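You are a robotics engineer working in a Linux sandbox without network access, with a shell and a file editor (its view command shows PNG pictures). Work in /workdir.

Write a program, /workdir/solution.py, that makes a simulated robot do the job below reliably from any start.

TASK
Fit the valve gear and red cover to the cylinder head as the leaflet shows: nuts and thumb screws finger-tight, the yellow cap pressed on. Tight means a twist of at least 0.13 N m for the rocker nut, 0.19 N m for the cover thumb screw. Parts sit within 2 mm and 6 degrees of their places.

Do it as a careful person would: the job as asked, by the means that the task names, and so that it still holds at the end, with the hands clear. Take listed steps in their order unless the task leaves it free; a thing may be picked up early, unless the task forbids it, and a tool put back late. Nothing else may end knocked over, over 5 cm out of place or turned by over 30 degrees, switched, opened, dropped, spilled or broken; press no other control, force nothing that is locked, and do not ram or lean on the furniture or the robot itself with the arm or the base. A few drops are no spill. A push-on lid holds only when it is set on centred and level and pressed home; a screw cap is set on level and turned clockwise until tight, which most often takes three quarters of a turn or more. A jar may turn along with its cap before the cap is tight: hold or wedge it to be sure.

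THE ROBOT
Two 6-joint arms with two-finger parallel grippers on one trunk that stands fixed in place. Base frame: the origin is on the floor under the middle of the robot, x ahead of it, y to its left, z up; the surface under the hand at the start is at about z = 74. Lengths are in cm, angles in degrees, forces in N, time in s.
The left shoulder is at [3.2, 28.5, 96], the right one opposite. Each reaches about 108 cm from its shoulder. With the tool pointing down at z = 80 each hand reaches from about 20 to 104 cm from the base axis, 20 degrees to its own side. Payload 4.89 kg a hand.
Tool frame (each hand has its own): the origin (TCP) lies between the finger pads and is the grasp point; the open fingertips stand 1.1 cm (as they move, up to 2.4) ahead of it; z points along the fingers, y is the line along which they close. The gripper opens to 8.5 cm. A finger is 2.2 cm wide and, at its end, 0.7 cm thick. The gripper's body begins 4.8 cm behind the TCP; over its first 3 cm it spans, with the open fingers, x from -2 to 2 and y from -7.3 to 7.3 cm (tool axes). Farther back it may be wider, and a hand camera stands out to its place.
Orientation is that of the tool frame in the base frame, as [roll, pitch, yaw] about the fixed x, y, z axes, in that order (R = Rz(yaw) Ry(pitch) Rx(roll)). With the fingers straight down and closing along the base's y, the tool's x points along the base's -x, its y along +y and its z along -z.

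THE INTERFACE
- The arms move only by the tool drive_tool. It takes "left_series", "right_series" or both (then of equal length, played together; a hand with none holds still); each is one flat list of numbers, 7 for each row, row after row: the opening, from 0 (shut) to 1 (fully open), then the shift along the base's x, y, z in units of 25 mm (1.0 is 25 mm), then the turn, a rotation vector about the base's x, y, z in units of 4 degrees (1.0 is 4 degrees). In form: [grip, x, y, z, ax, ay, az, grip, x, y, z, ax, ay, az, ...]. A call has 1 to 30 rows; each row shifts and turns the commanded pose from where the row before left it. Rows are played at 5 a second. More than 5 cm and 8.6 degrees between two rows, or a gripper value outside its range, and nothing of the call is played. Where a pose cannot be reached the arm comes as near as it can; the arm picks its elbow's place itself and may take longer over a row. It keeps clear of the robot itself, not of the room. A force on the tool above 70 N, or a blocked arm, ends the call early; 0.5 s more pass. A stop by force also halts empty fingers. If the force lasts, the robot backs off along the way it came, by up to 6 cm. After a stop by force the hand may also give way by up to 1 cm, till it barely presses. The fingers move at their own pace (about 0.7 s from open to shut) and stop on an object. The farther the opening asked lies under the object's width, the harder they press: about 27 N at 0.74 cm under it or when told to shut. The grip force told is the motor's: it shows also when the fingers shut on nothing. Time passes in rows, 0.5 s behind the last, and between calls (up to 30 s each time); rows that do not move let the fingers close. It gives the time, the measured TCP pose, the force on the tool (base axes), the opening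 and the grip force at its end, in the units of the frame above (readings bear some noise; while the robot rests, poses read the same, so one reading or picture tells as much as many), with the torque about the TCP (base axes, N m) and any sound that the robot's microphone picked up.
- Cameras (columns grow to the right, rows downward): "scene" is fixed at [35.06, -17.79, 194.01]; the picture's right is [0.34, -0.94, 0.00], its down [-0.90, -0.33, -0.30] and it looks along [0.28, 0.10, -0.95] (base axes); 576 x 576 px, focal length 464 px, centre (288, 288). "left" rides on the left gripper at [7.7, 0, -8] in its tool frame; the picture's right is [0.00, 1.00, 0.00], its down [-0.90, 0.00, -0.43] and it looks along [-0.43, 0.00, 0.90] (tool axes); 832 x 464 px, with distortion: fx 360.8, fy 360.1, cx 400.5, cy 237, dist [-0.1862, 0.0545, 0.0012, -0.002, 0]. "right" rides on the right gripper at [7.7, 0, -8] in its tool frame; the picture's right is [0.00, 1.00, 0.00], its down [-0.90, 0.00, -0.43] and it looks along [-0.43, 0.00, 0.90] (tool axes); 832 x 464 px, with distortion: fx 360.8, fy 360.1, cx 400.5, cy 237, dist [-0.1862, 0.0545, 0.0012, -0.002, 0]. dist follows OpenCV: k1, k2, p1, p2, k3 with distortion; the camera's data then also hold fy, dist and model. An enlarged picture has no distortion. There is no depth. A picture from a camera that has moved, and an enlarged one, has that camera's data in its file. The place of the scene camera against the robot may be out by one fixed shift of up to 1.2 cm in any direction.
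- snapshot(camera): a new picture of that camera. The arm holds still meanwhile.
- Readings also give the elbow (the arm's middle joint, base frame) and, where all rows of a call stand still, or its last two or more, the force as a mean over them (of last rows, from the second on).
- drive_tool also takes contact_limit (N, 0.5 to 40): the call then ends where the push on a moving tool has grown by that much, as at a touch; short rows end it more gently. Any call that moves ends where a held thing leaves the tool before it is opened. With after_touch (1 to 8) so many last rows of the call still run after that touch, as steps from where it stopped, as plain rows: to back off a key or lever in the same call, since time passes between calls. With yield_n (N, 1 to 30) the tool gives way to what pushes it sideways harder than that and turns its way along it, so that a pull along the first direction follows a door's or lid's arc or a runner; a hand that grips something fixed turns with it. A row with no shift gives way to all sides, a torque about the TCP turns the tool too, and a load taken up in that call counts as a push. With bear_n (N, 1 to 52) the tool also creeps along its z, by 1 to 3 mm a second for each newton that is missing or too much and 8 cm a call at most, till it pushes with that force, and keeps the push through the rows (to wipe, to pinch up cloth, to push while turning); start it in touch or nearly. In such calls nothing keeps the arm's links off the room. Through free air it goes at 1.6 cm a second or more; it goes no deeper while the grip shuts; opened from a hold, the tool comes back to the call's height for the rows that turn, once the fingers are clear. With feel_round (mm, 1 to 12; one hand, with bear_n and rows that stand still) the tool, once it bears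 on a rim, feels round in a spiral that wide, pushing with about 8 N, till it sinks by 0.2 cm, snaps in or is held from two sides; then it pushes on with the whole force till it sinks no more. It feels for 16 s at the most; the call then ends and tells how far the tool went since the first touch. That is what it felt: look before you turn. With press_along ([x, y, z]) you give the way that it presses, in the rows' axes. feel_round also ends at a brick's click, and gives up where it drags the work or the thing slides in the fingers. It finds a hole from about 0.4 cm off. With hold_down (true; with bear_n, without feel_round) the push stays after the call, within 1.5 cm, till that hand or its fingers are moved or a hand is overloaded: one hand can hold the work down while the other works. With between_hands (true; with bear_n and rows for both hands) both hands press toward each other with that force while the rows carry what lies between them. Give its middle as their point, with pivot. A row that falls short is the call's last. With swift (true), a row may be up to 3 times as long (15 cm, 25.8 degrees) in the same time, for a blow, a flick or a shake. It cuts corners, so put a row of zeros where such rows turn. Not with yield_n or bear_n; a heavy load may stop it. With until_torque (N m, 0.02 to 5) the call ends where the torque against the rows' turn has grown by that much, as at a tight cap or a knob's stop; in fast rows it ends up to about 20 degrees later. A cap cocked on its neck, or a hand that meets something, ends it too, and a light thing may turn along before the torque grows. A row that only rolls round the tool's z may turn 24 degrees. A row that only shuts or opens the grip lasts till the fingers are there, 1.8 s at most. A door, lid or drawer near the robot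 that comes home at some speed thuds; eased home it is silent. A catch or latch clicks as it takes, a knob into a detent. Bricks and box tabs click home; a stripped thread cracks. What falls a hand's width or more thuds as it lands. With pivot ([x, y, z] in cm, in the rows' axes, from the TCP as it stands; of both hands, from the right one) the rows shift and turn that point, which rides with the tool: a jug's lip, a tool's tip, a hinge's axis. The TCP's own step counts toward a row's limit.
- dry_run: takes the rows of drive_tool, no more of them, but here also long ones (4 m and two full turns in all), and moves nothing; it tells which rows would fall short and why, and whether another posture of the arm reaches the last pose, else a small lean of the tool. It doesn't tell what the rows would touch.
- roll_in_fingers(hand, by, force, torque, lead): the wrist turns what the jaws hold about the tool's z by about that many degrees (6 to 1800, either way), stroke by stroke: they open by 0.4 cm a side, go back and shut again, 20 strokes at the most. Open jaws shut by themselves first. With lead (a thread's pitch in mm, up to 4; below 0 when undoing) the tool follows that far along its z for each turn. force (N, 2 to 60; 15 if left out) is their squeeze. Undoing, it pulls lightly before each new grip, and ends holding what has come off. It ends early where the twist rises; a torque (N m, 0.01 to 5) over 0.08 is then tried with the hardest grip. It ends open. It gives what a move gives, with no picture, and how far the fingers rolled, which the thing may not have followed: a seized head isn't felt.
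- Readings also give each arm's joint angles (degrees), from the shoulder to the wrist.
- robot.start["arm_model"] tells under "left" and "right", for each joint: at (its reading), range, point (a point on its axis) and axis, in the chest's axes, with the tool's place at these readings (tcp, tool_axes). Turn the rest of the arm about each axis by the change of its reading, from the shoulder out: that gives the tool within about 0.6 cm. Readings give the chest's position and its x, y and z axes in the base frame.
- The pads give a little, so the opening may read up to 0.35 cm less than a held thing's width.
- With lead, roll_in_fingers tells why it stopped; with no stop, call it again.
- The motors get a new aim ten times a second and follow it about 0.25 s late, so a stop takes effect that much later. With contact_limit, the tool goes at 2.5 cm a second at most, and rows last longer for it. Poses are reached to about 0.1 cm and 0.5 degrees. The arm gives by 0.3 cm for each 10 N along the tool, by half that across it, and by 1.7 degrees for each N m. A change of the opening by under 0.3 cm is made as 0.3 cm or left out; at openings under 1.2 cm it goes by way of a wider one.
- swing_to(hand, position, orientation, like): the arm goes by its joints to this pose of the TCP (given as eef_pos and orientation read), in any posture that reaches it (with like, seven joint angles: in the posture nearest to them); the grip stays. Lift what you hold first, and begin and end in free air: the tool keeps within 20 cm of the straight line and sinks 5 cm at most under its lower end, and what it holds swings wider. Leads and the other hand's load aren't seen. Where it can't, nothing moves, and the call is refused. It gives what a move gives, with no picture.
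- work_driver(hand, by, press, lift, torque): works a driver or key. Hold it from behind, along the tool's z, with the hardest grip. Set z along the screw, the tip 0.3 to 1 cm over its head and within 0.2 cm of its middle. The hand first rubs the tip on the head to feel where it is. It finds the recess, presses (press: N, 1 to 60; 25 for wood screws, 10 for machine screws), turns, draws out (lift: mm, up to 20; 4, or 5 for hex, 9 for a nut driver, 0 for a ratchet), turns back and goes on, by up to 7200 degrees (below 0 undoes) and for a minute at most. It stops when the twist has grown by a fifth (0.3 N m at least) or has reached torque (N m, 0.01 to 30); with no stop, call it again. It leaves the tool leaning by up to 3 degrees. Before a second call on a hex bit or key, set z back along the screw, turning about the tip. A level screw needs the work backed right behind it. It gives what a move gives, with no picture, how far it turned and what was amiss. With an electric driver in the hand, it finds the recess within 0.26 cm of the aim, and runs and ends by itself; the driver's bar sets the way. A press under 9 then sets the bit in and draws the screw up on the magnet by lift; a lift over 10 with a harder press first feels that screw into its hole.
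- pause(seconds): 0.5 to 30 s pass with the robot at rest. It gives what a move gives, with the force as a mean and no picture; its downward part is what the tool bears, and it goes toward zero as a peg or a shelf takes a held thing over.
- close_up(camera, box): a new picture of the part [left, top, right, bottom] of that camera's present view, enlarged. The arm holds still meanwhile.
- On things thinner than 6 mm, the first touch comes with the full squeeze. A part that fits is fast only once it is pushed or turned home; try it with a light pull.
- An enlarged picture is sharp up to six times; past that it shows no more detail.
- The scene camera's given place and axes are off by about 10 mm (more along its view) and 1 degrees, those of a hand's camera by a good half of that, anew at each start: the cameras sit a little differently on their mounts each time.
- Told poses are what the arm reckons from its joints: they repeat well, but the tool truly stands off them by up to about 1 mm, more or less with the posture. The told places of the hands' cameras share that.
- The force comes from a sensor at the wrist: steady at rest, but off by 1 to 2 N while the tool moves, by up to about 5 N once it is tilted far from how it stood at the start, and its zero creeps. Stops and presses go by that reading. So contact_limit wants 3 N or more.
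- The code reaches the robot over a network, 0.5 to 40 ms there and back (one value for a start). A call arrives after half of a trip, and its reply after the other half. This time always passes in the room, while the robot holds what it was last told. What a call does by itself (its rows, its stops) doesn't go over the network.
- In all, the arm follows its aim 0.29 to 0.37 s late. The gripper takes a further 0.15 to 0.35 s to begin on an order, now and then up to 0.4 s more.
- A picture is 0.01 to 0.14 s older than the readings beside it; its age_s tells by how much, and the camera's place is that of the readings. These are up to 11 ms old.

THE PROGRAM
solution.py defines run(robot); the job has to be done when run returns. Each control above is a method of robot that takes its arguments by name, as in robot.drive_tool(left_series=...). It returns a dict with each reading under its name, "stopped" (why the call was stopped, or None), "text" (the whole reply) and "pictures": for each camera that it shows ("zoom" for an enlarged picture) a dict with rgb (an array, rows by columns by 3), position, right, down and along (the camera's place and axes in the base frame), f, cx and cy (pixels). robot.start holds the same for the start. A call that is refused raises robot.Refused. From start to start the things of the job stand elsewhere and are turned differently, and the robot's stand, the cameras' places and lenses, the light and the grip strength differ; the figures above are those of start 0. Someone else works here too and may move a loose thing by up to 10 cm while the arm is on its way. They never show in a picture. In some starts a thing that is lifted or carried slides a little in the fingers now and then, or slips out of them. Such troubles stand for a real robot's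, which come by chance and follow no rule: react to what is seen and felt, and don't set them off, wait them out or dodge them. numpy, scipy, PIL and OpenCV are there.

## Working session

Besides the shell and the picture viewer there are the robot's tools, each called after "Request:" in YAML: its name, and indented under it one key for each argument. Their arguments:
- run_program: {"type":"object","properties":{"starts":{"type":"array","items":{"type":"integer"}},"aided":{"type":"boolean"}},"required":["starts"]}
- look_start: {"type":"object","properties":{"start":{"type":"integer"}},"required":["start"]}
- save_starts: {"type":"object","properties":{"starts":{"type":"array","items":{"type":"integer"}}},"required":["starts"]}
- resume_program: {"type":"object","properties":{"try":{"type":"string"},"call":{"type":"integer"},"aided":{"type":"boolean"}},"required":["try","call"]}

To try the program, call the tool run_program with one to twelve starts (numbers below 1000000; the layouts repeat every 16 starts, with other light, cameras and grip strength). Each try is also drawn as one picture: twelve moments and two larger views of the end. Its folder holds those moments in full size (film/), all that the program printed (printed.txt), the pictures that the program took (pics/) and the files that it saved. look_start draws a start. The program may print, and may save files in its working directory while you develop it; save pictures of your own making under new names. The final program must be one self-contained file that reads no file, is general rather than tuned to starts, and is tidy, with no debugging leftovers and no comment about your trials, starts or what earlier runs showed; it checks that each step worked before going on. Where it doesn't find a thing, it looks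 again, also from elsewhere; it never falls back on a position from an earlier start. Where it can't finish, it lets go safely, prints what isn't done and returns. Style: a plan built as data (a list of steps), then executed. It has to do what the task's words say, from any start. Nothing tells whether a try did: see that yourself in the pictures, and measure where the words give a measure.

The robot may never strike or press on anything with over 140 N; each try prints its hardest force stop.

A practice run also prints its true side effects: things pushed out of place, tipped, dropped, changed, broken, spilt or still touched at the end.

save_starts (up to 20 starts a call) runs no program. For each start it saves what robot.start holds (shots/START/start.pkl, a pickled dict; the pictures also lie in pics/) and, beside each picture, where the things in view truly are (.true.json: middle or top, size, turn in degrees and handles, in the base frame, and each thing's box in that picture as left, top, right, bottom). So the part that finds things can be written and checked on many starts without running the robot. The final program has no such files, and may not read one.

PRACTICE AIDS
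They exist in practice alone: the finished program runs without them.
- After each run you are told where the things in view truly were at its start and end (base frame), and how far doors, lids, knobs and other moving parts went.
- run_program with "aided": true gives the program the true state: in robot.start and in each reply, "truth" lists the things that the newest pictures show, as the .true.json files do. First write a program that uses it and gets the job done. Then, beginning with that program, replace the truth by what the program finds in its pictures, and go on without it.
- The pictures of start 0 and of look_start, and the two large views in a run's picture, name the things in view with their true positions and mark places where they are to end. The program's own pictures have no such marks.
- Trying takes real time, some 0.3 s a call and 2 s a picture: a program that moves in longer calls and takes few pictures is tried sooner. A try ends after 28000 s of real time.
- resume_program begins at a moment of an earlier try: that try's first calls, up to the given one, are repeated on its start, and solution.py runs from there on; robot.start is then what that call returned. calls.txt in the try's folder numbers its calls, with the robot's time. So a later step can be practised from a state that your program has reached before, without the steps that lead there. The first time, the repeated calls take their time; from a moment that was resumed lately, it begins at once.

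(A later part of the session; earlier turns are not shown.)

```bash
cd /workdir; wc -l src/*.py dev/dbg.py; cat mk.sh; cat src/80_fitter.py
```

```text
  104 src/10_geometry.py
  309 src/20_shapes.py
  272 src/30_vision.py
  178 src/40_arm.py
  121 src/50_bench.py
  141 src/60_robot.py
  125 src/70_planning.py
  339 src/80_fitter.py
   93 dev/dbg.py
 1682 total
#!/bin/bash
cd /workdir; cat src/[0-9]*.py "$@" > solution.py; python -m py_compile solution.py && echo ok
# ---------------------------------------------------------------- fitting the parts

class Moved(Trouble):
    """A thing is not quite where it should be, but it is known where it is."""


def sight_load(arm):
    """See how the load sits in the fingers, where it may have slid, twisted or swung."""
    held, view = arm.held, arm.look_at(arm.held, 1.0)
    shape, (across, closing, along) = ROD_TIP if held.shape is PUSHROD else held.shape, arm.pose.R.T
    slender, angles = shape in (ROD_TIP, SCREW), yaw_step(shape, 0.1) * np.arange(-12, 13)
    turns = [turn(twist * along + swing * closing) @ held.pose.R
             for twist in (angles if shape in (ROCKER, COVER, SCREW) else [0]) for swing in (angles if slender else [0])]
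    slides = np.zeros(1) if shape is ROD_TIP else span(-0.6, 0.6, 0.1)
    spots, long_axis = held.point + slides[:, None] * across, 2 if slender else 1
    sweeps = shape.radius * np.linalg.norm([(axes - held.pose.R)[:, long_axis] for axes in turns], axis=1)
    scores = match([view], shape, turns, spots, 0.04 if shape is ROD_TIP else 0.08)[0]
    k, j = np.unravel_index(np.argmax(scores - 0.15 * np.sqrt(np.hypot(sweeps[:, None], slides))), scores.shape)
    seen = Thing(shape, Pose(spots[j] - shape.mark * turns[k][:, 2], turns[k]))
    spread = (0.1, 0.1, 0.02, *[2 if slender else 0.7] * 3)
    seen = refine([view], seen, spread, (0.15, 0.1, 0.06), turn_onto(Z, unit(seen.point - view.camera.p)))
    arm.load = held.moved(arm.pose.inverse() @ seen.pose)


class Fitter(Scout):
    """Picks up the parts and fits them."""

    begun = None        # the step whose part was last carried toward its seat

    # ---- picking up

    def sight(self, arm, thing, reach, views):
        """Look at a loose thing once more, and better its pose."""
        if thing.shape is PUSHROD and thing.upright:
            return self.sight_rod(arm, thing)
        views.append(arm.look_at(thing, reach + 0.7).without(self.bench.others(thing)))
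        seen = settle(views[-1:], thing, reach / 5, 5)
        if seen.score < 0.5:
            self.bench.doubted.append(thing)
            raise Trouble(f"a {thing.shape.name} is not where it was")
        shift = np.abs(seen.corners - thing.corners).max()
        thing.pose = (seen if thing.upright or shift > 0.8 else settle(views, seen, 0)).pose
        if shift > 0.8:
            raise Moved(f"a {thing.shape.name} lies a little elsewhere")

    def sight_rod(self, arm, rod):
        """A standing pushrod mirrors the wood, so it is placed by its block."""
        block = self.bench.loose(BLOCK)[0]
        seen = settle([arm.look(rod.pose @ (3 * Z), 14)], block, 0.15)
        if seen.score < 0.35:
            raise Trouble("the pushrod block is not where it was")
        rod.pose = seen.pose @ block.pose.inverse() @ rod.pose
        block.pose = seen.pose

    def take(self, way):
        arm, thing, pinch, views = way.arm, way.thing, way.pinch, []
        hold, squared = thing.pose.inverse() @ way.tool, way.load.R
        arm.set_opening(pinch.opening)
        self.travel(arm, way.tool.raised(LOOK))
        self.sight(arm, thing, 1.2, views)
        arm.go((thing.pose @ hold).raised(2.5), 0.5, contact_limit=8)
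        self.sight(arm, thing, 0.5, views)
        tool = thing.pose @ hold
        arm.trim(tool.raised(2.5))
        if arm.feel_down(tool.p[2], 0.3) and arm.pose.p[2] > tool.p[2] + 0.25:
            raise Trouble(f"the fingers touched something on their way to a {thing.shape.name}")
        arm.drive([arm.aim])
        self.sight(arm, thing, 0.3, views)
        if not arm.close_on(pinch):
            raise Trouble(f"the fingers did not close on the {thing.shape.name}")
        self.bench.things.remove(thing)
        load = arm.pose.inverse() @ thing.pose
        load = load.turned(squared @ load.R.T, load @ (pinch.height * Z))
        arm.load = thing.moved(load.shifted(-(load @ (pinch.height * Z)) * Y))
        arm.go(arm.aim.raised(4), 1.5, rest=0)

    # ---- setting down

    def let_go(self, arm):
        """Open the fingers and lift them off the load; gives the thing as it was left."""
        thing, arm.load = arm.held, None
        self.bench.things.append(thing)
        arm.set_opening(arm.opening + 0.9)
        arm.go(arm.aim.raised(5), 1.5)
        return thing

    def set_aside(self, arm, poses):
        """Put the load down on the mat, in one of these poses."""
        goals = hovering(arm.load.shape, poses)
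        goal = best_placing(arm, arm.load.pose, arm.pinch, goals, 75, self.bench.obstacles())[1]
        if not goal:
            raise Trouble(f"there is no room to put the {arm.load.shape.name} down")
        self.travel(arm, (goal @ arm.load.pose.inverse()).raised(2.5))
        sight_load(arm)
        arm.feel_down(arm.pose.p[2] - 4)
        thing = self.let_go(arm)
        thing.pose = goal.raised(-HOVER).shifted((thing.point - thing.moved(goal).point) * (1, 1, 0))

    def way_to_fit(self, step, thing, pose):
        """How a thing that lay in this pose could be taken when its step comes, or None."""
        others = self.bench.others(thing)
        if step.shape in (SCREW, CAP):
            others = [other.moved(self.bench.head.pose) if other.shape is COVER else other for other in others]
        return best_way(self.arms, thing.moved(pose), self.seats(step), step.steepest, Obstacles(others), fitting=True)

    def make_way(self, step, things):
        """Move one of the things to where it can be taken for the step, or else a part that lies beside them."""
        gaps = {other: Obstacles(things).gaps(other.skin, 8).min() for other in self.bench.others(*things)
                if other.shape in (SCREW, ROCKER, COLLAR, NUT, CAP) and not other.seat}
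        for thing in things + sorted((other for other in gaps if gaps[other] < 6), key=gaps.get):
            poses = [pose for pose in free_poses(self.bench, thing) if thing in gaps or self.way_to_fit(step, thing, pose)]
            if way := best_way(self.arms, thing, hovering(thing.shape, poses), 70, self.bench.obstacles(thing), fitting=False):
                self.take(way)
                self.set_aside(way.arm, poses)
                return True
        return False

    # ---- putting in place

    def sight_work(self, arm, point):
        """Better the pose of the head, as this camera sees it from here."""
        work = self.bench.work
        hiding = [thing for thing in self.bench.things if thing.seat and work.shape is HEAD]
        view = arm.look(point, 16).without(hiding + ([arm.held] if arm.load else []), 0.15)
        seen = refine([view], work, (0.15, 0.15, 0, 0, 0, 0.3), (0.2, 0.1, 0.06, 0.04))
        if judge([view], seen, 0.1)[0] > 0.25:
            self.bench.place_work(seen.pose)

    def seats(self, step):
        return spins(step.shape, (self.bench.head.pose @ Pose(step.seat)).raised(step.proud))

    def line_up(self, arm, step):
        """Bring the load straight over its seat. Gives the tool's height with the load at rest there."""
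        goal = best_placing(arm, arm.load.pose, arm.pinch, self.seats(step), step.steepest + 12, self.bench.obstacles())[1]
        if not goal:
            raise Trouble(f"the {step.shape.name} cannot be fitted as it is held")
        hover = step.entry - step.proud + 1.6
        tool = (goal @ arm.load.pose.inverse()).raised(hover)
        faint = step.shape is PUSHROD           # its tip shows only while the hole is not behind it
        self.travel(arm, tool.shifted(1.8 * faint * tool.R[:, 1]))
        for count in range(3):
            if count == 0 or not faint:
                sight_load(arm)
            self.sight_work(arm, goal.p + step.entry * Z)
            held = arm.held
            goal = min(self.seats(step), key=lambda seat: np.linalg.norm(turn_vector(seat.R @ held.pose.R.T)))
            if step.shape.symmetry < 90:
                goal = Pose(goal.p, turn_onto(held.pose.axis, Z) @ held.pose.R)
            tool = goal @ arm.load.pose.inverse()
            arm.trim(tool.raised(hover))
            if np.abs(arm.held.corners - held.corners).max() < 0.35:
                break
        return tool.p[2]

    def insert(self, arm, step):
        """Lower the load until it rests where it should, feeling for the way in if it stands on a rim."""
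        for _ in range(3):
            height = self.line_up(arm, step)
            hover = arm.aim
            arm.feel_down(height - 0.7)
            if arm.pose.p[2] > height + 0.3:
                arm.bear(8, 1, feel_round=3)
                arm.feel_down(height - 0.7)
            if abs(arm.pose.p[2] - height) < 0.3:
                return
            arm.go(arm.aim.raised(hover.p[2] - arm.aim.p[2]), 0.5)
        raise Trouble(f"the {step.shape.name} does not go into its place")

    def grip_in_place(self, step, thing):
        """Come straight down round a part that rests on its seat. Gives the arm, if it has got hold of it."""
        pinch, seats = step.shape.pinches[0], self.seats(step)
        hold = Pose((pinch.height + finger_reach(pinch.width) - min(pinch.drop, 0.7)) * Z, pointing_down(0))
        options = [(*best_placing(arm, hold.inverse(), pinch, seats, 2, self.bench.obstacles(thing)), arm) for arm in self.arms]
        _, seat, arm = min(options, key=lambda option: option[0])
        if not seat:
            raise Trouble(f"the seat of the {step.shape.name} cannot be reached")
        arm.set_opening(pinch.opening)
        self.travel(arm, (seat @ hold).raised(4))
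        self.sight_work(arm, seat.p + step.entry * Z)
        tool = Pose(self.seats(step)[0].p, seat.R) @ hold
        arm.trim(tool.raised(4))
        if arm.feel_down(tool.p[2], 0.3) and arm.pose.p[2] > tool.p[2] + 0.25 or not arm.close_on(pinch):
            arm.go(arm.aim.raised(5), 1.5)
            return None
        self.bench.things = self.bench.others(thing)
        arm.load = Thing(step.shape, hold.inverse())
        return arm

    def inspect(self, arm, thing, step):
        """See that a part sits in its place, and note it as fitted."""
        thing.pose = self.bench.head.pose @ Pose(step.seat)
        view = arm.look_at(thing).without(self.bench.others(thing, self.bench.work) if thing.shape is not COVER else [], 0)
        seen = refine([view], home_in([view], thing, 0.1, 0.06, 2), (0.1, 0.1, 0, 0, 0, 5), (0.15, 0.08))
        print('inspect', step.shape.name[-6:], (seen.pose.p - thing.pose.p)[:2], round(seen.pose.yaw - thing.pose.yaw, 1), np.round(judge([view], seen, 0.1), 2))
        thing.seat = Pose(step.seat)

    # ---- the ways to finish a part that the hand holds on its seat

    def leave(self, arm, step):
        self.inspect(arm, self.let_go(arm), step)

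    def tighten(self, arm, step):
        """Roll the part between the fingers until it is tight."""
        if lean(arm.pose) > 3 and not (arm := self.grip_in_place(step, self.let_go(arm))):
            raise Trouble(f"the {step.shape.name} does not stand in its hole")
        thing, arm.load, rolled, start = arm.held, None, 0, arm.pose.p[2]
        self.bench.things.append(thing)
        while rolled < 5000 and "twist" not in arm.stopped:
            rolled += arm.roll_by(1800, torque=step.twist, lead=step.lead)
        print('rolled', rolled, round(arm.pose.p[2] - start, 2), arm.stopped[:12], arm.heard)
        tight = "twist" in arm.stopped
        arm.go(arm.aim.raised(5), 1.5)
        if not tight:
            raise Trouble(f"the {step.shape.name} does not get tight")
        self.inspect(arm, thing, step)

    def press(self, arm, step):
        """Push the cap with the shut fingertips until it snaps home."""
        thing = self.let_go(arm)
        arm.set_opening(0)
        arm.feel_down(arm.pose.p[2] - 5)
        before = arm.pose.p[2]
        snapped = any("snap" in arm.bear(force, 3) for force in (32, 48))
        arm.feel_down(arm.pose.p[2] - 3)
        print('cap', snapped, round(before - self.bench.head.pose.p[2], 2), round(arm.pose.p[2] - before, 2))
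        arm.go(arm.aim.raised(4), 1.5)
        arm.set_opening(FULL_OPENING)
        if not snapped:
            raise Trouble("the cap did not snap home")
        self.inspect(arm, thing, step)

    # ---- what a step of the plan does; each tells whether the step is done

    def fit(self, step):
        """Take one of the loose parts and fit it, or bring one to where it can be taken."""
        seat = self.seats(step)[0]
        if self.begun is step and self.bench.lacking(step.shape) and (arm := self.grip_in_place(step, None)):
            step.finish(self, arm, step)
            return True
        self.begun = None
        things = sorted(self.bench.loose(step.shape), key=lambda thing: np.linalg.norm(thing.point - seat.p))
        if not things:
            raise Trouble(f"no {step.shape.name} is in sight")
        for thing in things:
            if way := self.way_to_fit(step, thing, thing.pose):
                self.take(replace(way, thing=thing))
                self.begun = step
                self.insert(way.arm, step)
                step.finish(self, way.arm, step)
                return True
        if not self.make_way(step, things):
            self.bench.doubted += things
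            raise Trouble(f"there is no way to take a {step.shape.name}")
        return False

    def lay_ready(self, step):
        """Move those parts that the fitted cover would be in the way of."""
        if self.bench.lacking(step.shape):
            raise Trouble(f"a {step.shape.name} is not in sight")
        return not any(self.make_way(step, [thing]) for thing in self.bench.loose(step.shape)
                       if not self.way_to_fit(step, thing, thing.pose))

    def free_hands(self):
        """Get both hands empty and clear of the bench."""
        for arm in self.arms:
            if arm.pose.p[2] < 95:
                arm.move(arm.aim.raised(6), 1.5, rest=2)
            if arm.load:
                slant = Pose(R=turn(-25 * Y * (arm.load.shape is PUSHROD)))     # held endwise, it cannot be laid flat
                self.set_aside(arm, [pose @ slant for pose in free_poses(self.bench, arm.held)])

    def carry_out(self, step):
        """Do a step; after any trouble, free the hands, look again and try anew."""
        trouble = None
        for _ in range(10):
            try:
                if trouble:
                    self.free_hands()
                    if not isinstance(trouble, Moved):
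                        self.survey()
                trouble = None
                if step.do(self, step):
                    return
            except Trouble as error:
                print(f"Trying again: {error}.")
                trouble = error
        raise Trouble(f"the {step.shape.name} took too many tries")

    def withdraw(self):
        """Leave the hands empty and well clear; a load that finds no free patch is lowered where it is."""
        for arm in self.arms:
            with suppress(Trouble):
                self.free_hands()
            with suppress(Trouble):
                if arm.load:
                    arm.feel_down(TABLE)
                    self.let_go(arm)
                self.follow(arm, self.parking(arm))


# ---------------------------------------------------------------- the plan

@dataclass
class Step:
    shape: Shape
    seat: tuple                 # where its foot ends, in the head's frame
    entry: float                # how far over the seat it comes to its hole or stud
    finish: Callable = Fitter.leave
    steepest: float = 2         # how far the tool may lean when it sets the part in
    proud: float = 0.0          # how far over the seat it rests until it is screwed or pressed home
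    twist: float = 0.0
    lead: float = 0.0           # mm a turn
    do: Callable = Fitter.fit


CLOSING = (
    [Step(SCREW, (0, y, 0), 7.5, Fitter.tighten, steepest=65, proud=0.65, twist=0.28, lead=1.0) for y in BOSSES]
    + [Step(CAP, (0, 0, 8.55), 1.25, Fitter.press, proud=0.2)])
PLAN = (
    [Step(PUSHROD, (HOLE_X, y, -4.4), 4.4, steepest=55) for y in STATIONS]
    + [Step(ROCKER, (STUD_X, y, 2.5), 3.35) for y in STATIONS]
    + [Step(COLLAR, (STUD_X, y, 4.0), 1.85) for y in STATIONS]
    + [Step(NUT, (STUD_X, y, 5.0), 0.85, Fitter.tighten, proud=0.72, twist=0.2, lead=1.25) for y in STATIONS]
    + [replace(step, do=Fitter.lay_ready) for step in CLOSING[1:]]
    + [Step(COVER, (0, 0, 0), 6.5)]
    + CLOSING)


def run(robot):
    fitter, steps = Fitter(robot), list(PLAN)
    try:
        fitter.get_ready()
        while steps:
            fitter.carry_out(steps[0])
            steps.pop(0)
        print("All parts are fitted.")
    except (Trouble, robot.Refused) as trouble:
        print(f"Stopped: {trouble}. Not fitted: {', '.join(step.shape.name for step in steps if step.do is Fitter.fit)}.")
    fitter.withdraw()
```

```bash
cd /workdir; cat src/10_geometry.py src/20_shapes.py
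```

```text
"""Fit the valve gear, the red cover and the yellow cap to the cylinder head.

Everything is found by matching edge models to the pictures of the hand cameras, which are first
calibrated on the head itself. Lengths are in cm, angles in degrees, forces in N, twists in N m.
"""
from contextlib import suppress
from copy import copy
from dataclasses import dataclass, replace
from functools import cache, cached_property
from itertools import product
from typing import Callable

import cv2
import numpy as np
from scipy.ndimage import gaussian_filter
from scipy.optimize import least_squares
from scipy.spatial import ConvexHull
from scipy.spatial.transform import Rotation

TABLE = 74.0
X, Y, Z = np.eye(3)


class Trouble(Exception):
    """Something did not work out; the text says what."""


# ---------------------------------------------------------------- geometry

def turn(vector):
    """The rotation matrix for a rotation vector in degrees."""
    return Rotation.from_rotvec(np.array(vector, float), degrees=True).as_matrix()


def turn_vector(matrix):
    return Rotation.from_matrix(matrix).as_rotvec(degrees=True)


def unit(vector):
    return vector / np.linalg.norm(vector)


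def angle_between(a, b):
    return np.degrees(np.arctan2(np.linalg.norm(np.cross(a, b)), a @ b))


def turn_onto(a, b):
    """The shortest rotation that takes direction a to direction b."""
    return turn(unit(np.cross(a, b) + 1e-12) * angle_between(a, b))


def wrap(angle, period=360):
    return (angle + period / 2) % period - period / 2


def grid(*axes):
    return np.stack(np.meshgrid(*axes, indexing="ij"), -1).reshape(-1, len(axes))


def span(low, high, step):
    """Evenly spaced values from low to high, at most step apart."""
    return np.linspace(low, high, int(np.ceil((high - low) / step - 1e-6)) + 1)


BALL = np.array([unit(p) for p in grid(*[(-1, 0, 1)] * 3) if p.any()])       # directions all round


class Pose:
    """A frame with origin p and axes R; @ composes frames and carries points."""

    def __init__(self, p=(0, 0, 0), R=np.eye(3)):
        self.p, self.R = np.array(p, float), R

    def __matmul__(self, other):
        if isinstance(other, Pose):
            return Pose(self @ other.p, self.R @ other.R)
        return np.asarray(other) @ self.R.T + self.p

    def inverse(self):
        return Pose(-self.p @ self.R, self.R.T)

    def shifted(self, shift):
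        return Pose(self.p + shift, self.R)

    def raised(self, height):
        return self.shifted(height * Z)

    def turned(self, matrix, about):
        return Pose(about + matrix @ (self.p - about), matrix @ self.R)

    @property
    def axis(self):
        return self.R[:, 2]

    @property
    def yaw(self):
        return np.degrees(np.arctan2(-self.R[0, 1], self.R[1, 1]))


def pointing_down(yaw, tilt=0):
    """Tool axes; yaw 0 has the camera on the robot's side, tilt swings the fingers toward it."""
    return turn(yaw * Z) @ turn(tilt * Y) @ np.diag([-1.0, 1, -1])


# ---------------------------------------------------------------- what the things look like
# An edge sample is a row of: point, tangent, the normals of the two faces that meet there (it
# shows if either faces the camera), and for the rim of a round body its radius and bearing.

MAT, GREY, WARM, RED, DARK, OTHER = 1, 2, 4, 8, 16, 32      # tints; warm are brass, wood and yellow


def edge_rows(points, tangents, face, wall):
    """Samples of a level edge on a top (face 1) or bottom (-1), with an outer wall or without."""
    faces = np.tile(face * Z, (len(points), 1))
    walls = np.cross(tangents, Z) if wall else faces
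    return np.c_[points, tangents, faces, walls, np.zeros((len(points), 2))]


def circle(radius, z, at=(0, 0), face=1, wall=False, arc=(0, 360), count=20):
    angles = np.radians(arc[0] + (arc[1] - arc[0]) * (np.arange(count) + 0.5) / count)
    outward = np.c_[np.cos(angles), np.sin(angles), np.zeros(count)]
    return edge_rows([*at, z] + radius * outward, np.cross(Z, outward), face, wall)


def line(a, b, face=1, wall=False, count=10):
    a, b = np.array(a, float), np.array(b, float)
    points = a + (b - a) * (np.arange(count)[:, None] + 0.5) / count
    return edge_rows(points, np.tile(unit(b - a), (count, 1)), face, wall)


def polygon(corners, z, face=1, wall=False, spacing=0.25):
    return np.vstack([line([*a, z], [*b, z], face, wall, round(np.hypot(*np.subtract(b, a)) / spacing))
                      for a, b in zip(corners, np.roll(corners, -1, 0))])


def rectangle(x, y):
    return [(x, -y), (x, y), (-x, y), (-x, -y)]


def hexagon(flat):
    return [(turn((30 + 60 * k) * Z) @ X)[:2] * flat / np.cos(np.pi / 6) for k in range(6)]


def round_rim(radius, heights, bearings=(0, 180)):
    """The outline of a round body about the z axis: both sides of a barrel, or a ball's end."""
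    return np.array([[0, 0, z, *Z, *X, *-X, radius, np.radians(bearing)]
                     for z in heights for bearing in bearings])


def box(x, y, z):
    return grid(x, y, z).astype(float)


def drum(radius, z, at=(0, 0)):
    return np.vstack([circle(radius, height, at, arc=(-22.5, 337.5), count=8)[:, :3] for height in z])


def around(first, step):
    """Level directions at even steps."""
    return tuple(turn(bearing * Z) @ X for bearing in range(first, first + 360, step))


@dataclass(eq=False)
class Pinch:
    """A place where the fingers can hold a shape."""
    height: float                       # on the shape's z axis
    width: float
    drop: float                         # how far the fingertips may reach below it
    closings: tuple = around(0, 15)     # the lines along which they may close
    past: float = np.inf                # how far they may reach past it
    skew: float = 0.0                   # by how much they turn the shape as they close

    @property
    def opening(self):
        """How wide the fingers stand on their way to it."""
        return round(self.width + 0.9 + 0.055 * abs(self.skew), 1)


@dataclass(eq=False)
class Shape:
    name: str
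    edges: np.ndarray
    solids: list                        # the corner points of convex pieces
    tints: dict                         # tint -> points that show it; it is sought by the first
    mark: float = 0.0                   # the height of the point that it is sought and turned by
    rests: tuple = ((np.eye(3), 0.0),)  # the ways it lies: axes, and the mark's height over the table
    symmetry: float = 360               # the turn about z after which it looks the same; 0 if round
    swing: float = 180                  # how far it may stand turned from the robot's heading
    fair: float = 0.8                   # how well its edges match when it is seen as usual
    pinches: tuple = ()

    @property
    def radius(self):
        return np.linalg.norm(self.edges[:, :3] - self.mark * Z, axis=1).max()

    @cached_property
    def planes(self):
        return [np.unique(ConvexHull(solid).equations.round(4), axis=0) for solid in self.solids]


@dataclass(eq=False)
class Thing:
    shape: Shape
    pose: Pose
    score: float = 0.0
    seat: Pose = None                   # its place on the head, once it is fitted

    @property
    def point(self):
        return self.pose @ (self.shape.mark * Z)

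    @property
    def corners(self):
        return self.pose @ np.vstack(self.shape.solids)

    @property
    def skin(self):
        """Points all over the boxes round its pieces."""
        return self.pose @ skin([np.c_[solid.min(0), solid.max(0)] for solid in self.shape.solids], 1.0)

    @property
    def solids(self):
        """The corners of each convex piece, and the normals and offsets of its faces."""
        for corners, planes in zip(self.shape.solids, self.shape.planes):
            normals = planes[:, :3] @ self.pose.R.T
            yield self.pose @ corners, normals, planes[:, 3] - normals @ self.pose.p

    @property
    def upright(self):
        return self.pose.axis[2] > 0.99

    def moved(self, pose):
        return replace(self, pose=pose)


STATIONS = (-7.2, -2.4, 2.4, 7.2)       # along the head, whose frame lies in the middle of its deck
BOSSES = (-9.6, 9.6)
HOLE_X, STUD_X, VALVE_X = -2.8, -0.4, 3.2
DECK, STUD_TOP, BOSS_TOP = 5.8, 5.84, 1.21

HEAD = Shape(
    "cylinder head",
    edges=np.vstack(
        [rows for y in STATIONS for rows in (
            circle(0.635, 0, (HOLE_X, y)), circle(0.428, -0.19, (HOLE_X, y), count=14),
            circle(0.34, STUD_TOP, (STUD_X, y), count=14),
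            circle(1.255, 2.165, (VALVE_X, y), count=32), circle(0.313, 2.67, (VALVE_X, y), count=10))]
        + [rows for y in BOSSES for rows in (
            circle(0.805, BOSS_TOP, (0, y)), circle(0.683, BOSS_TOP, (0, y)), circle(0.307, 0.81, (0, y), count=10))]
        + [polygon(rectangle(6.4, 12), 0, spacing=0.55)]),
    solids=[box((-6.5, 6.5), (-12.1, 12.1), (-DECK, 0)), box((-6, 6), (-13.4, 13.4), (-DECK, -0.3)),
            box((-7, -6), (-10.2, 10.2), (-3.6, -2.2)), box((-4.5, 4.5), (-15.3, 15.3), (-DECK, -4.6))]
    + [solid for y in STATIONS for solid in (
        drum(0.4, (0, STUD_TOP), (STUD_X, y)), drum(0.95, (0, 2.5), (STUD_X, y)), drum(1.3, (0, 2.7), (VALVE_X, y)))]
    + [drum(0.8, (0, BOSS_TOP), (0, y)) for y in BOSSES],
    tints={GREY: grid((-6, -3, 0, 3, 6), span(-11.5, 11.5, 3), [0])}, swing=45, rests=((np.eye(3), DECK),))

LEAFLET = Shape(
    "leaflet",
    edges=np.vstack([line((0, -21, 0.2), (0, 21, 0.2), count=60)]
                    + [line((0, y, 0.2), (9, y, 15.8), count=20) for y in (-21, 21)]),
    solids=[np.vstack([box((-0.2, 30), (-21, 21), [0]), box([15], (-21, 21), [26.4])])],
    tints={GREY: grid([0.35], span(-20, 20, 2), [0.8]), MAT: grid([-1.5], span(-20, 20, 2), [0])}, swing=45)

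BLOCK_HOLES = (-10, -6, -2, 2, 6, 10)
BLOCK = Shape(
    "pushrod block",
    edges=np.vstack([polygon(rectangle(2.8, 12.15), 3.14, spacing=0.6)]
                    + [circle(0.47, 3.14, (0, y), count=6) for y in BLOCK_HOLES]),
    solids=[box((-2.8, 2.8), (-12.15, 12.15), (0, 3.14))],
    tints={WARM: grid((-2, 2), span(-11, 11, 2), [3.14])}, mark=3.14, rests=((np.eye(3), 3.14),), symmetry=180)

PUSHROD = Shape(
    "pushrod",
    edges=np.vstack([round_rim(0.4, span(0.5, 6.7, 0.25)), round_rim(0.4, [6.8], span(15, 165, 15)),
                     round_rim(0.4, [0.4], span(195, 345, 15))]),
    solids=[drum(0.4, (1.8 * k, 1.8 * k + 1.8)) for k in range(4)],
    tints={GREY: grid([0], [0], span(0.5, 6.7, 0.5))},
    mark=6.2, rests=((turn(90 * Y), 0.4),), symmetry=0, fair=0.5, pinches=(Pinch(6.2, 0.8, 0.9),))
ROD_TIP = replace(PUSHROD, edges=np.vstack([round_rim(0.4, span(0.5, 1.5, 0.25)), round_rim(0.4, [0.4], span(187, 353, 10))]))

ROCKER = Shape(
    "rocker",
    edges=np.vstack(
        [circle(1.1, 1.5, count=28), circle(0.435, 1.5, count=28), circle(0.35, 1.28, (-2.4, 0), count=10),
         circle(0.73, 1.07, (-2.4, 0), arc=(100, 260), count=10), circle(0.73, 1.07, (3.6, 0), arc=(-80, 80), count=10)]
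        + [rows for side in (-1, 1) for rows in (
            line((-2.4, 0.73 * side, 1.07), (-1.0, 0.9 * side, 1.07), count=6),
            line((3.6, 0.73 * side, 1.07), (1.0, 0.95 * side, 1.07), count=10))]),
    solids=[drum(1.2, (0, 1.5)), box((-3.2, 4.4), (-0.9, 0.9), (0, 1.2))],
    tints={GREY: grid((-1.6, 1.6, 2.4, 3.2), (-0.3, 0.3), [1.07]), WARM: circle(0.12, 1.3, (-2.4, 0), count=4)[:, :3]},
    mark=0.85, rests=((np.eye(3), 0.85),),
    pinches=tuple(Pinch(0.85, 2.4, 0.6, around(90 + skew, 180), skew=skew) for skew in (0, 25, -25, 50, -50)))

COLLAR = Shape(
    "collar",
    edges=np.vstack([circle(1.0, 0.91, wall=True, count=28), circle(0.56, 1.0), circle(0.45, 0.87),
                     circle(1.0, 0.09, face=-1, wall=True, count=28), round_rim(1.0, (0.25, 0.5, 0.75))]),
    solids=[drum(1.0, (0, 1.0))],
    tints={WARM: circle(0.76, 0.95, count=12)[:, :3]},
    mark=0.6, rests=((np.eye(3), 0.6),), symmetry=0, pinches=(Pinch(0.6, 2.0, 0.38),))

NUT = Shape(
    "nut",
    edges=np.vstack([polygon(hexagon(0.85), 1.3, wall=True), polygon(hexagon(0.767), 1.4),
                     circle(0.427, 1.4, count=36)]),
    solids=[drum(0.95, (0, 1.4))],
    tints={GREY: circle(0.62, 1.4, count=12)[:, :3]},
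    mark=0.8, rests=((np.eye(3), 0.8),), symmetry=60, pinches=(Pinch(0.8, 1.7, 0.55, around(0, 60)),))

COVER = Shape(
    "cover",
    edges=np.vstack(
        [circle(1.55, 9.8, count=28), circle(1.28, 9.8, count=28), polygon(rectangle(5.68, 11.1), 7.05, spacing=0.9)]
        + [rows for y in BOSSES for rows in (
            circle(0.94, 7.5, (0, y), count=14), circle(0.586, 7.5, (0, y), count=14), circle(0.32, 7.18, (0, y), count=10))]
        + [line((side * x + rim, -8, 7.37), (side * x + rim, 8, 7.37), count=12)
           for side, x, rim in product((-1, 1), (2.8, 3.6, 4.4), (-0.135, 0.135))]),
    solids=[box((-5.8, 5.8), (-11.2, 11.2), (0, 7.4)), drum(1.65, (0, 9.8))],
    tints={RED: grid((-2, 2, -5.1, 5.1), span(-9, 9, 3), [7.3])},
    mark=8.7, rests=((np.eye(3), 8.7),), symmetry=180, pinches=(Pinch(8.7, 3.3, 1.1),))

SCREW = Shape(
    "thumb screw",
    edges=np.vstack([round_rim(0.26, span(0.4, 7.2, 0.22)), round_rim(1.375, span(8.2, 9.05, 0.14)),
                     circle(1.15, 9.33, wall=True, count=22)]
                    + [circle(radius, z, face=-1, wall=True, count=count)
                       for radius, z, count in ((0.17, 0, 14), (0.22, 1.37, 6), (0.78, 7.48, 16), (1.37, 8.05, 22))]),
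    solids=[drum(1.4, (7.5, 9.35))] + [drum(0.3, (1.9 * k, 1.9 * k + 1.9)) for k in range(4)],
    tints={DARK: circle(0.6, 8.7, count=8)[:, :3], MAT: grid([0], (-1, 1), span(-0.5, 5.5, 1))},
    mark=8.7, symmetry=0, fair=0.58,
    pinches=(Pinch(8.7, 2.7, 1.2), Pinch(5.9, 0.55, 0.7), Pinch(8.42, 1.85, 1.2, (Z, -Z), past=-0.4)),
    rests=tuple((turn(lean * Y), max(1.4, 0.22 + 8.7 * np.cos(np.radians(lean)))) for lean in (81.9, 93, 104, *range(70, 10, -9))))

CAP = Shape(
    "cap",
    edges=np.vstack([circle(2.1, 1.9, count=40), circle(2.25, 1.75, wall=True, count=40),
                     circle(2.25, 0.0, face=-1, wall=True, count=40), round_rim(2.25, (0.4, 0.9, 1.4))]),
    solids=[drum(2.25, (0, 1.9))],
    tints={WARM: circle(1.4, 1.9, count=12)[:, :3]},
    mark=1.1, rests=((np.eye(3), 1.1),), symmetry=0, pinches=(Pinch(1.1, 4.5, 0.75),))


# ---------------------------------------------------------------- the gripper and what is in its way

def finger_reach(opening):
    """How far the fingertips stand ahead of the TCP."""
    return np.interp(opening, (0, 2.5, 4, 6, 8.5), (2.4, 2.35, 2.2, 1.9, 1.1))


def finger_boxes(opening):
    tip, half = finger_reach(opening), opening / 2
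    return [(x, (side * half, side * (half + thick)), (tip - back, tip - front))
            for side in (-1, 1)
            for x, thick, front, back in (((-1.1, 1.1), 0.7, 0, 3.9), ((-1.1, 1.1), 1.4, 0.65, 3.9),
                                          ((-1.45, 1.45), 3.45, 3.7, 7))]


HAND_BOXES = (((-2.3, 2.3), (-7.5, 7.5), (-10, -4.8)), ((-4.2, 4.2), (-4.2, 4.2), (-17, -10)),
              ((-5.9, -3), (-2, 2), (-12.8, -8.1)), ((3, 10.4), (-1.8, 1.8), (-12.2, -7.6)))


def skin(boxes, step):
    """Points all over the faces of some boxes."""
    faces = []
    for limits in boxes:
        axes = [span(*sorted(pair), step) for pair in limits]
        faces += [grid(*axes[:k], axes[k][[0, -1]], *axes[k + 1:]) for k in range(3)]
    return np.unique(np.vstack(faces).round(3), axis=0)


HAND_SKIN = skin(HAND_BOXES, 1.5)


@cache
def gripper_skin(opening):
    return np.vstack([skin(finger_boxes(opening), 0.75), HAND_SKIN])


@cache
def fingers(opening):
    return Shape("fingers", None, [box(*limits) for limits in finger_boxes(opening)], {})


def entry(eye, rays, normals, offsets):
    """After how many of its lengths each ray from the eye enters a convex solid; infinite if never."""
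    slopes = rays @ normals.T + 1e-9
    crossings = -(normals @ eye + offsets) / slopes
    first, last = np.where(slopes < 0, crossings, 0).max(-1), np.where(slopes > 0, crossings, np.inf).min(-1)
    return np.where(first < last, first, np.inf)


class Obstacles:
    """Some things as convex solids."""

    def __init__(self, things):
        self.solids = [solid for thing in things for solid in thing.solids]
        self.low, self.high = (np.reshape([bound(corners, 0) for corners, _, _ in self.solids], (-1, 3)) for bound in (np.min, np.max))

    def gaps(self, points, most=3.0):
        """Each point's distance from the nearest solid (below 0 inside), counted up to most."""
        gaps = np.full(len(points), float(most))
        if len(points):
            for k in np.flatnonzero(np.all((self.high + most > points.min(0)) & (self.low - most < points.max(0)), 1)):
                near = np.flatnonzero(points[:, 2] < self.high[k, 2] + most)
                _, normals, offsets = self.solids[k]
                gaps[near] = np.minimum(gaps[near], (points[near] @ normals.T + offsets).max(1))
        return gaps

    def in_sight(self, point, eye):
        return all(entry(eye, point - eye, normals, offsets) > 1 for _, normals, offsets in self.solids)
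```

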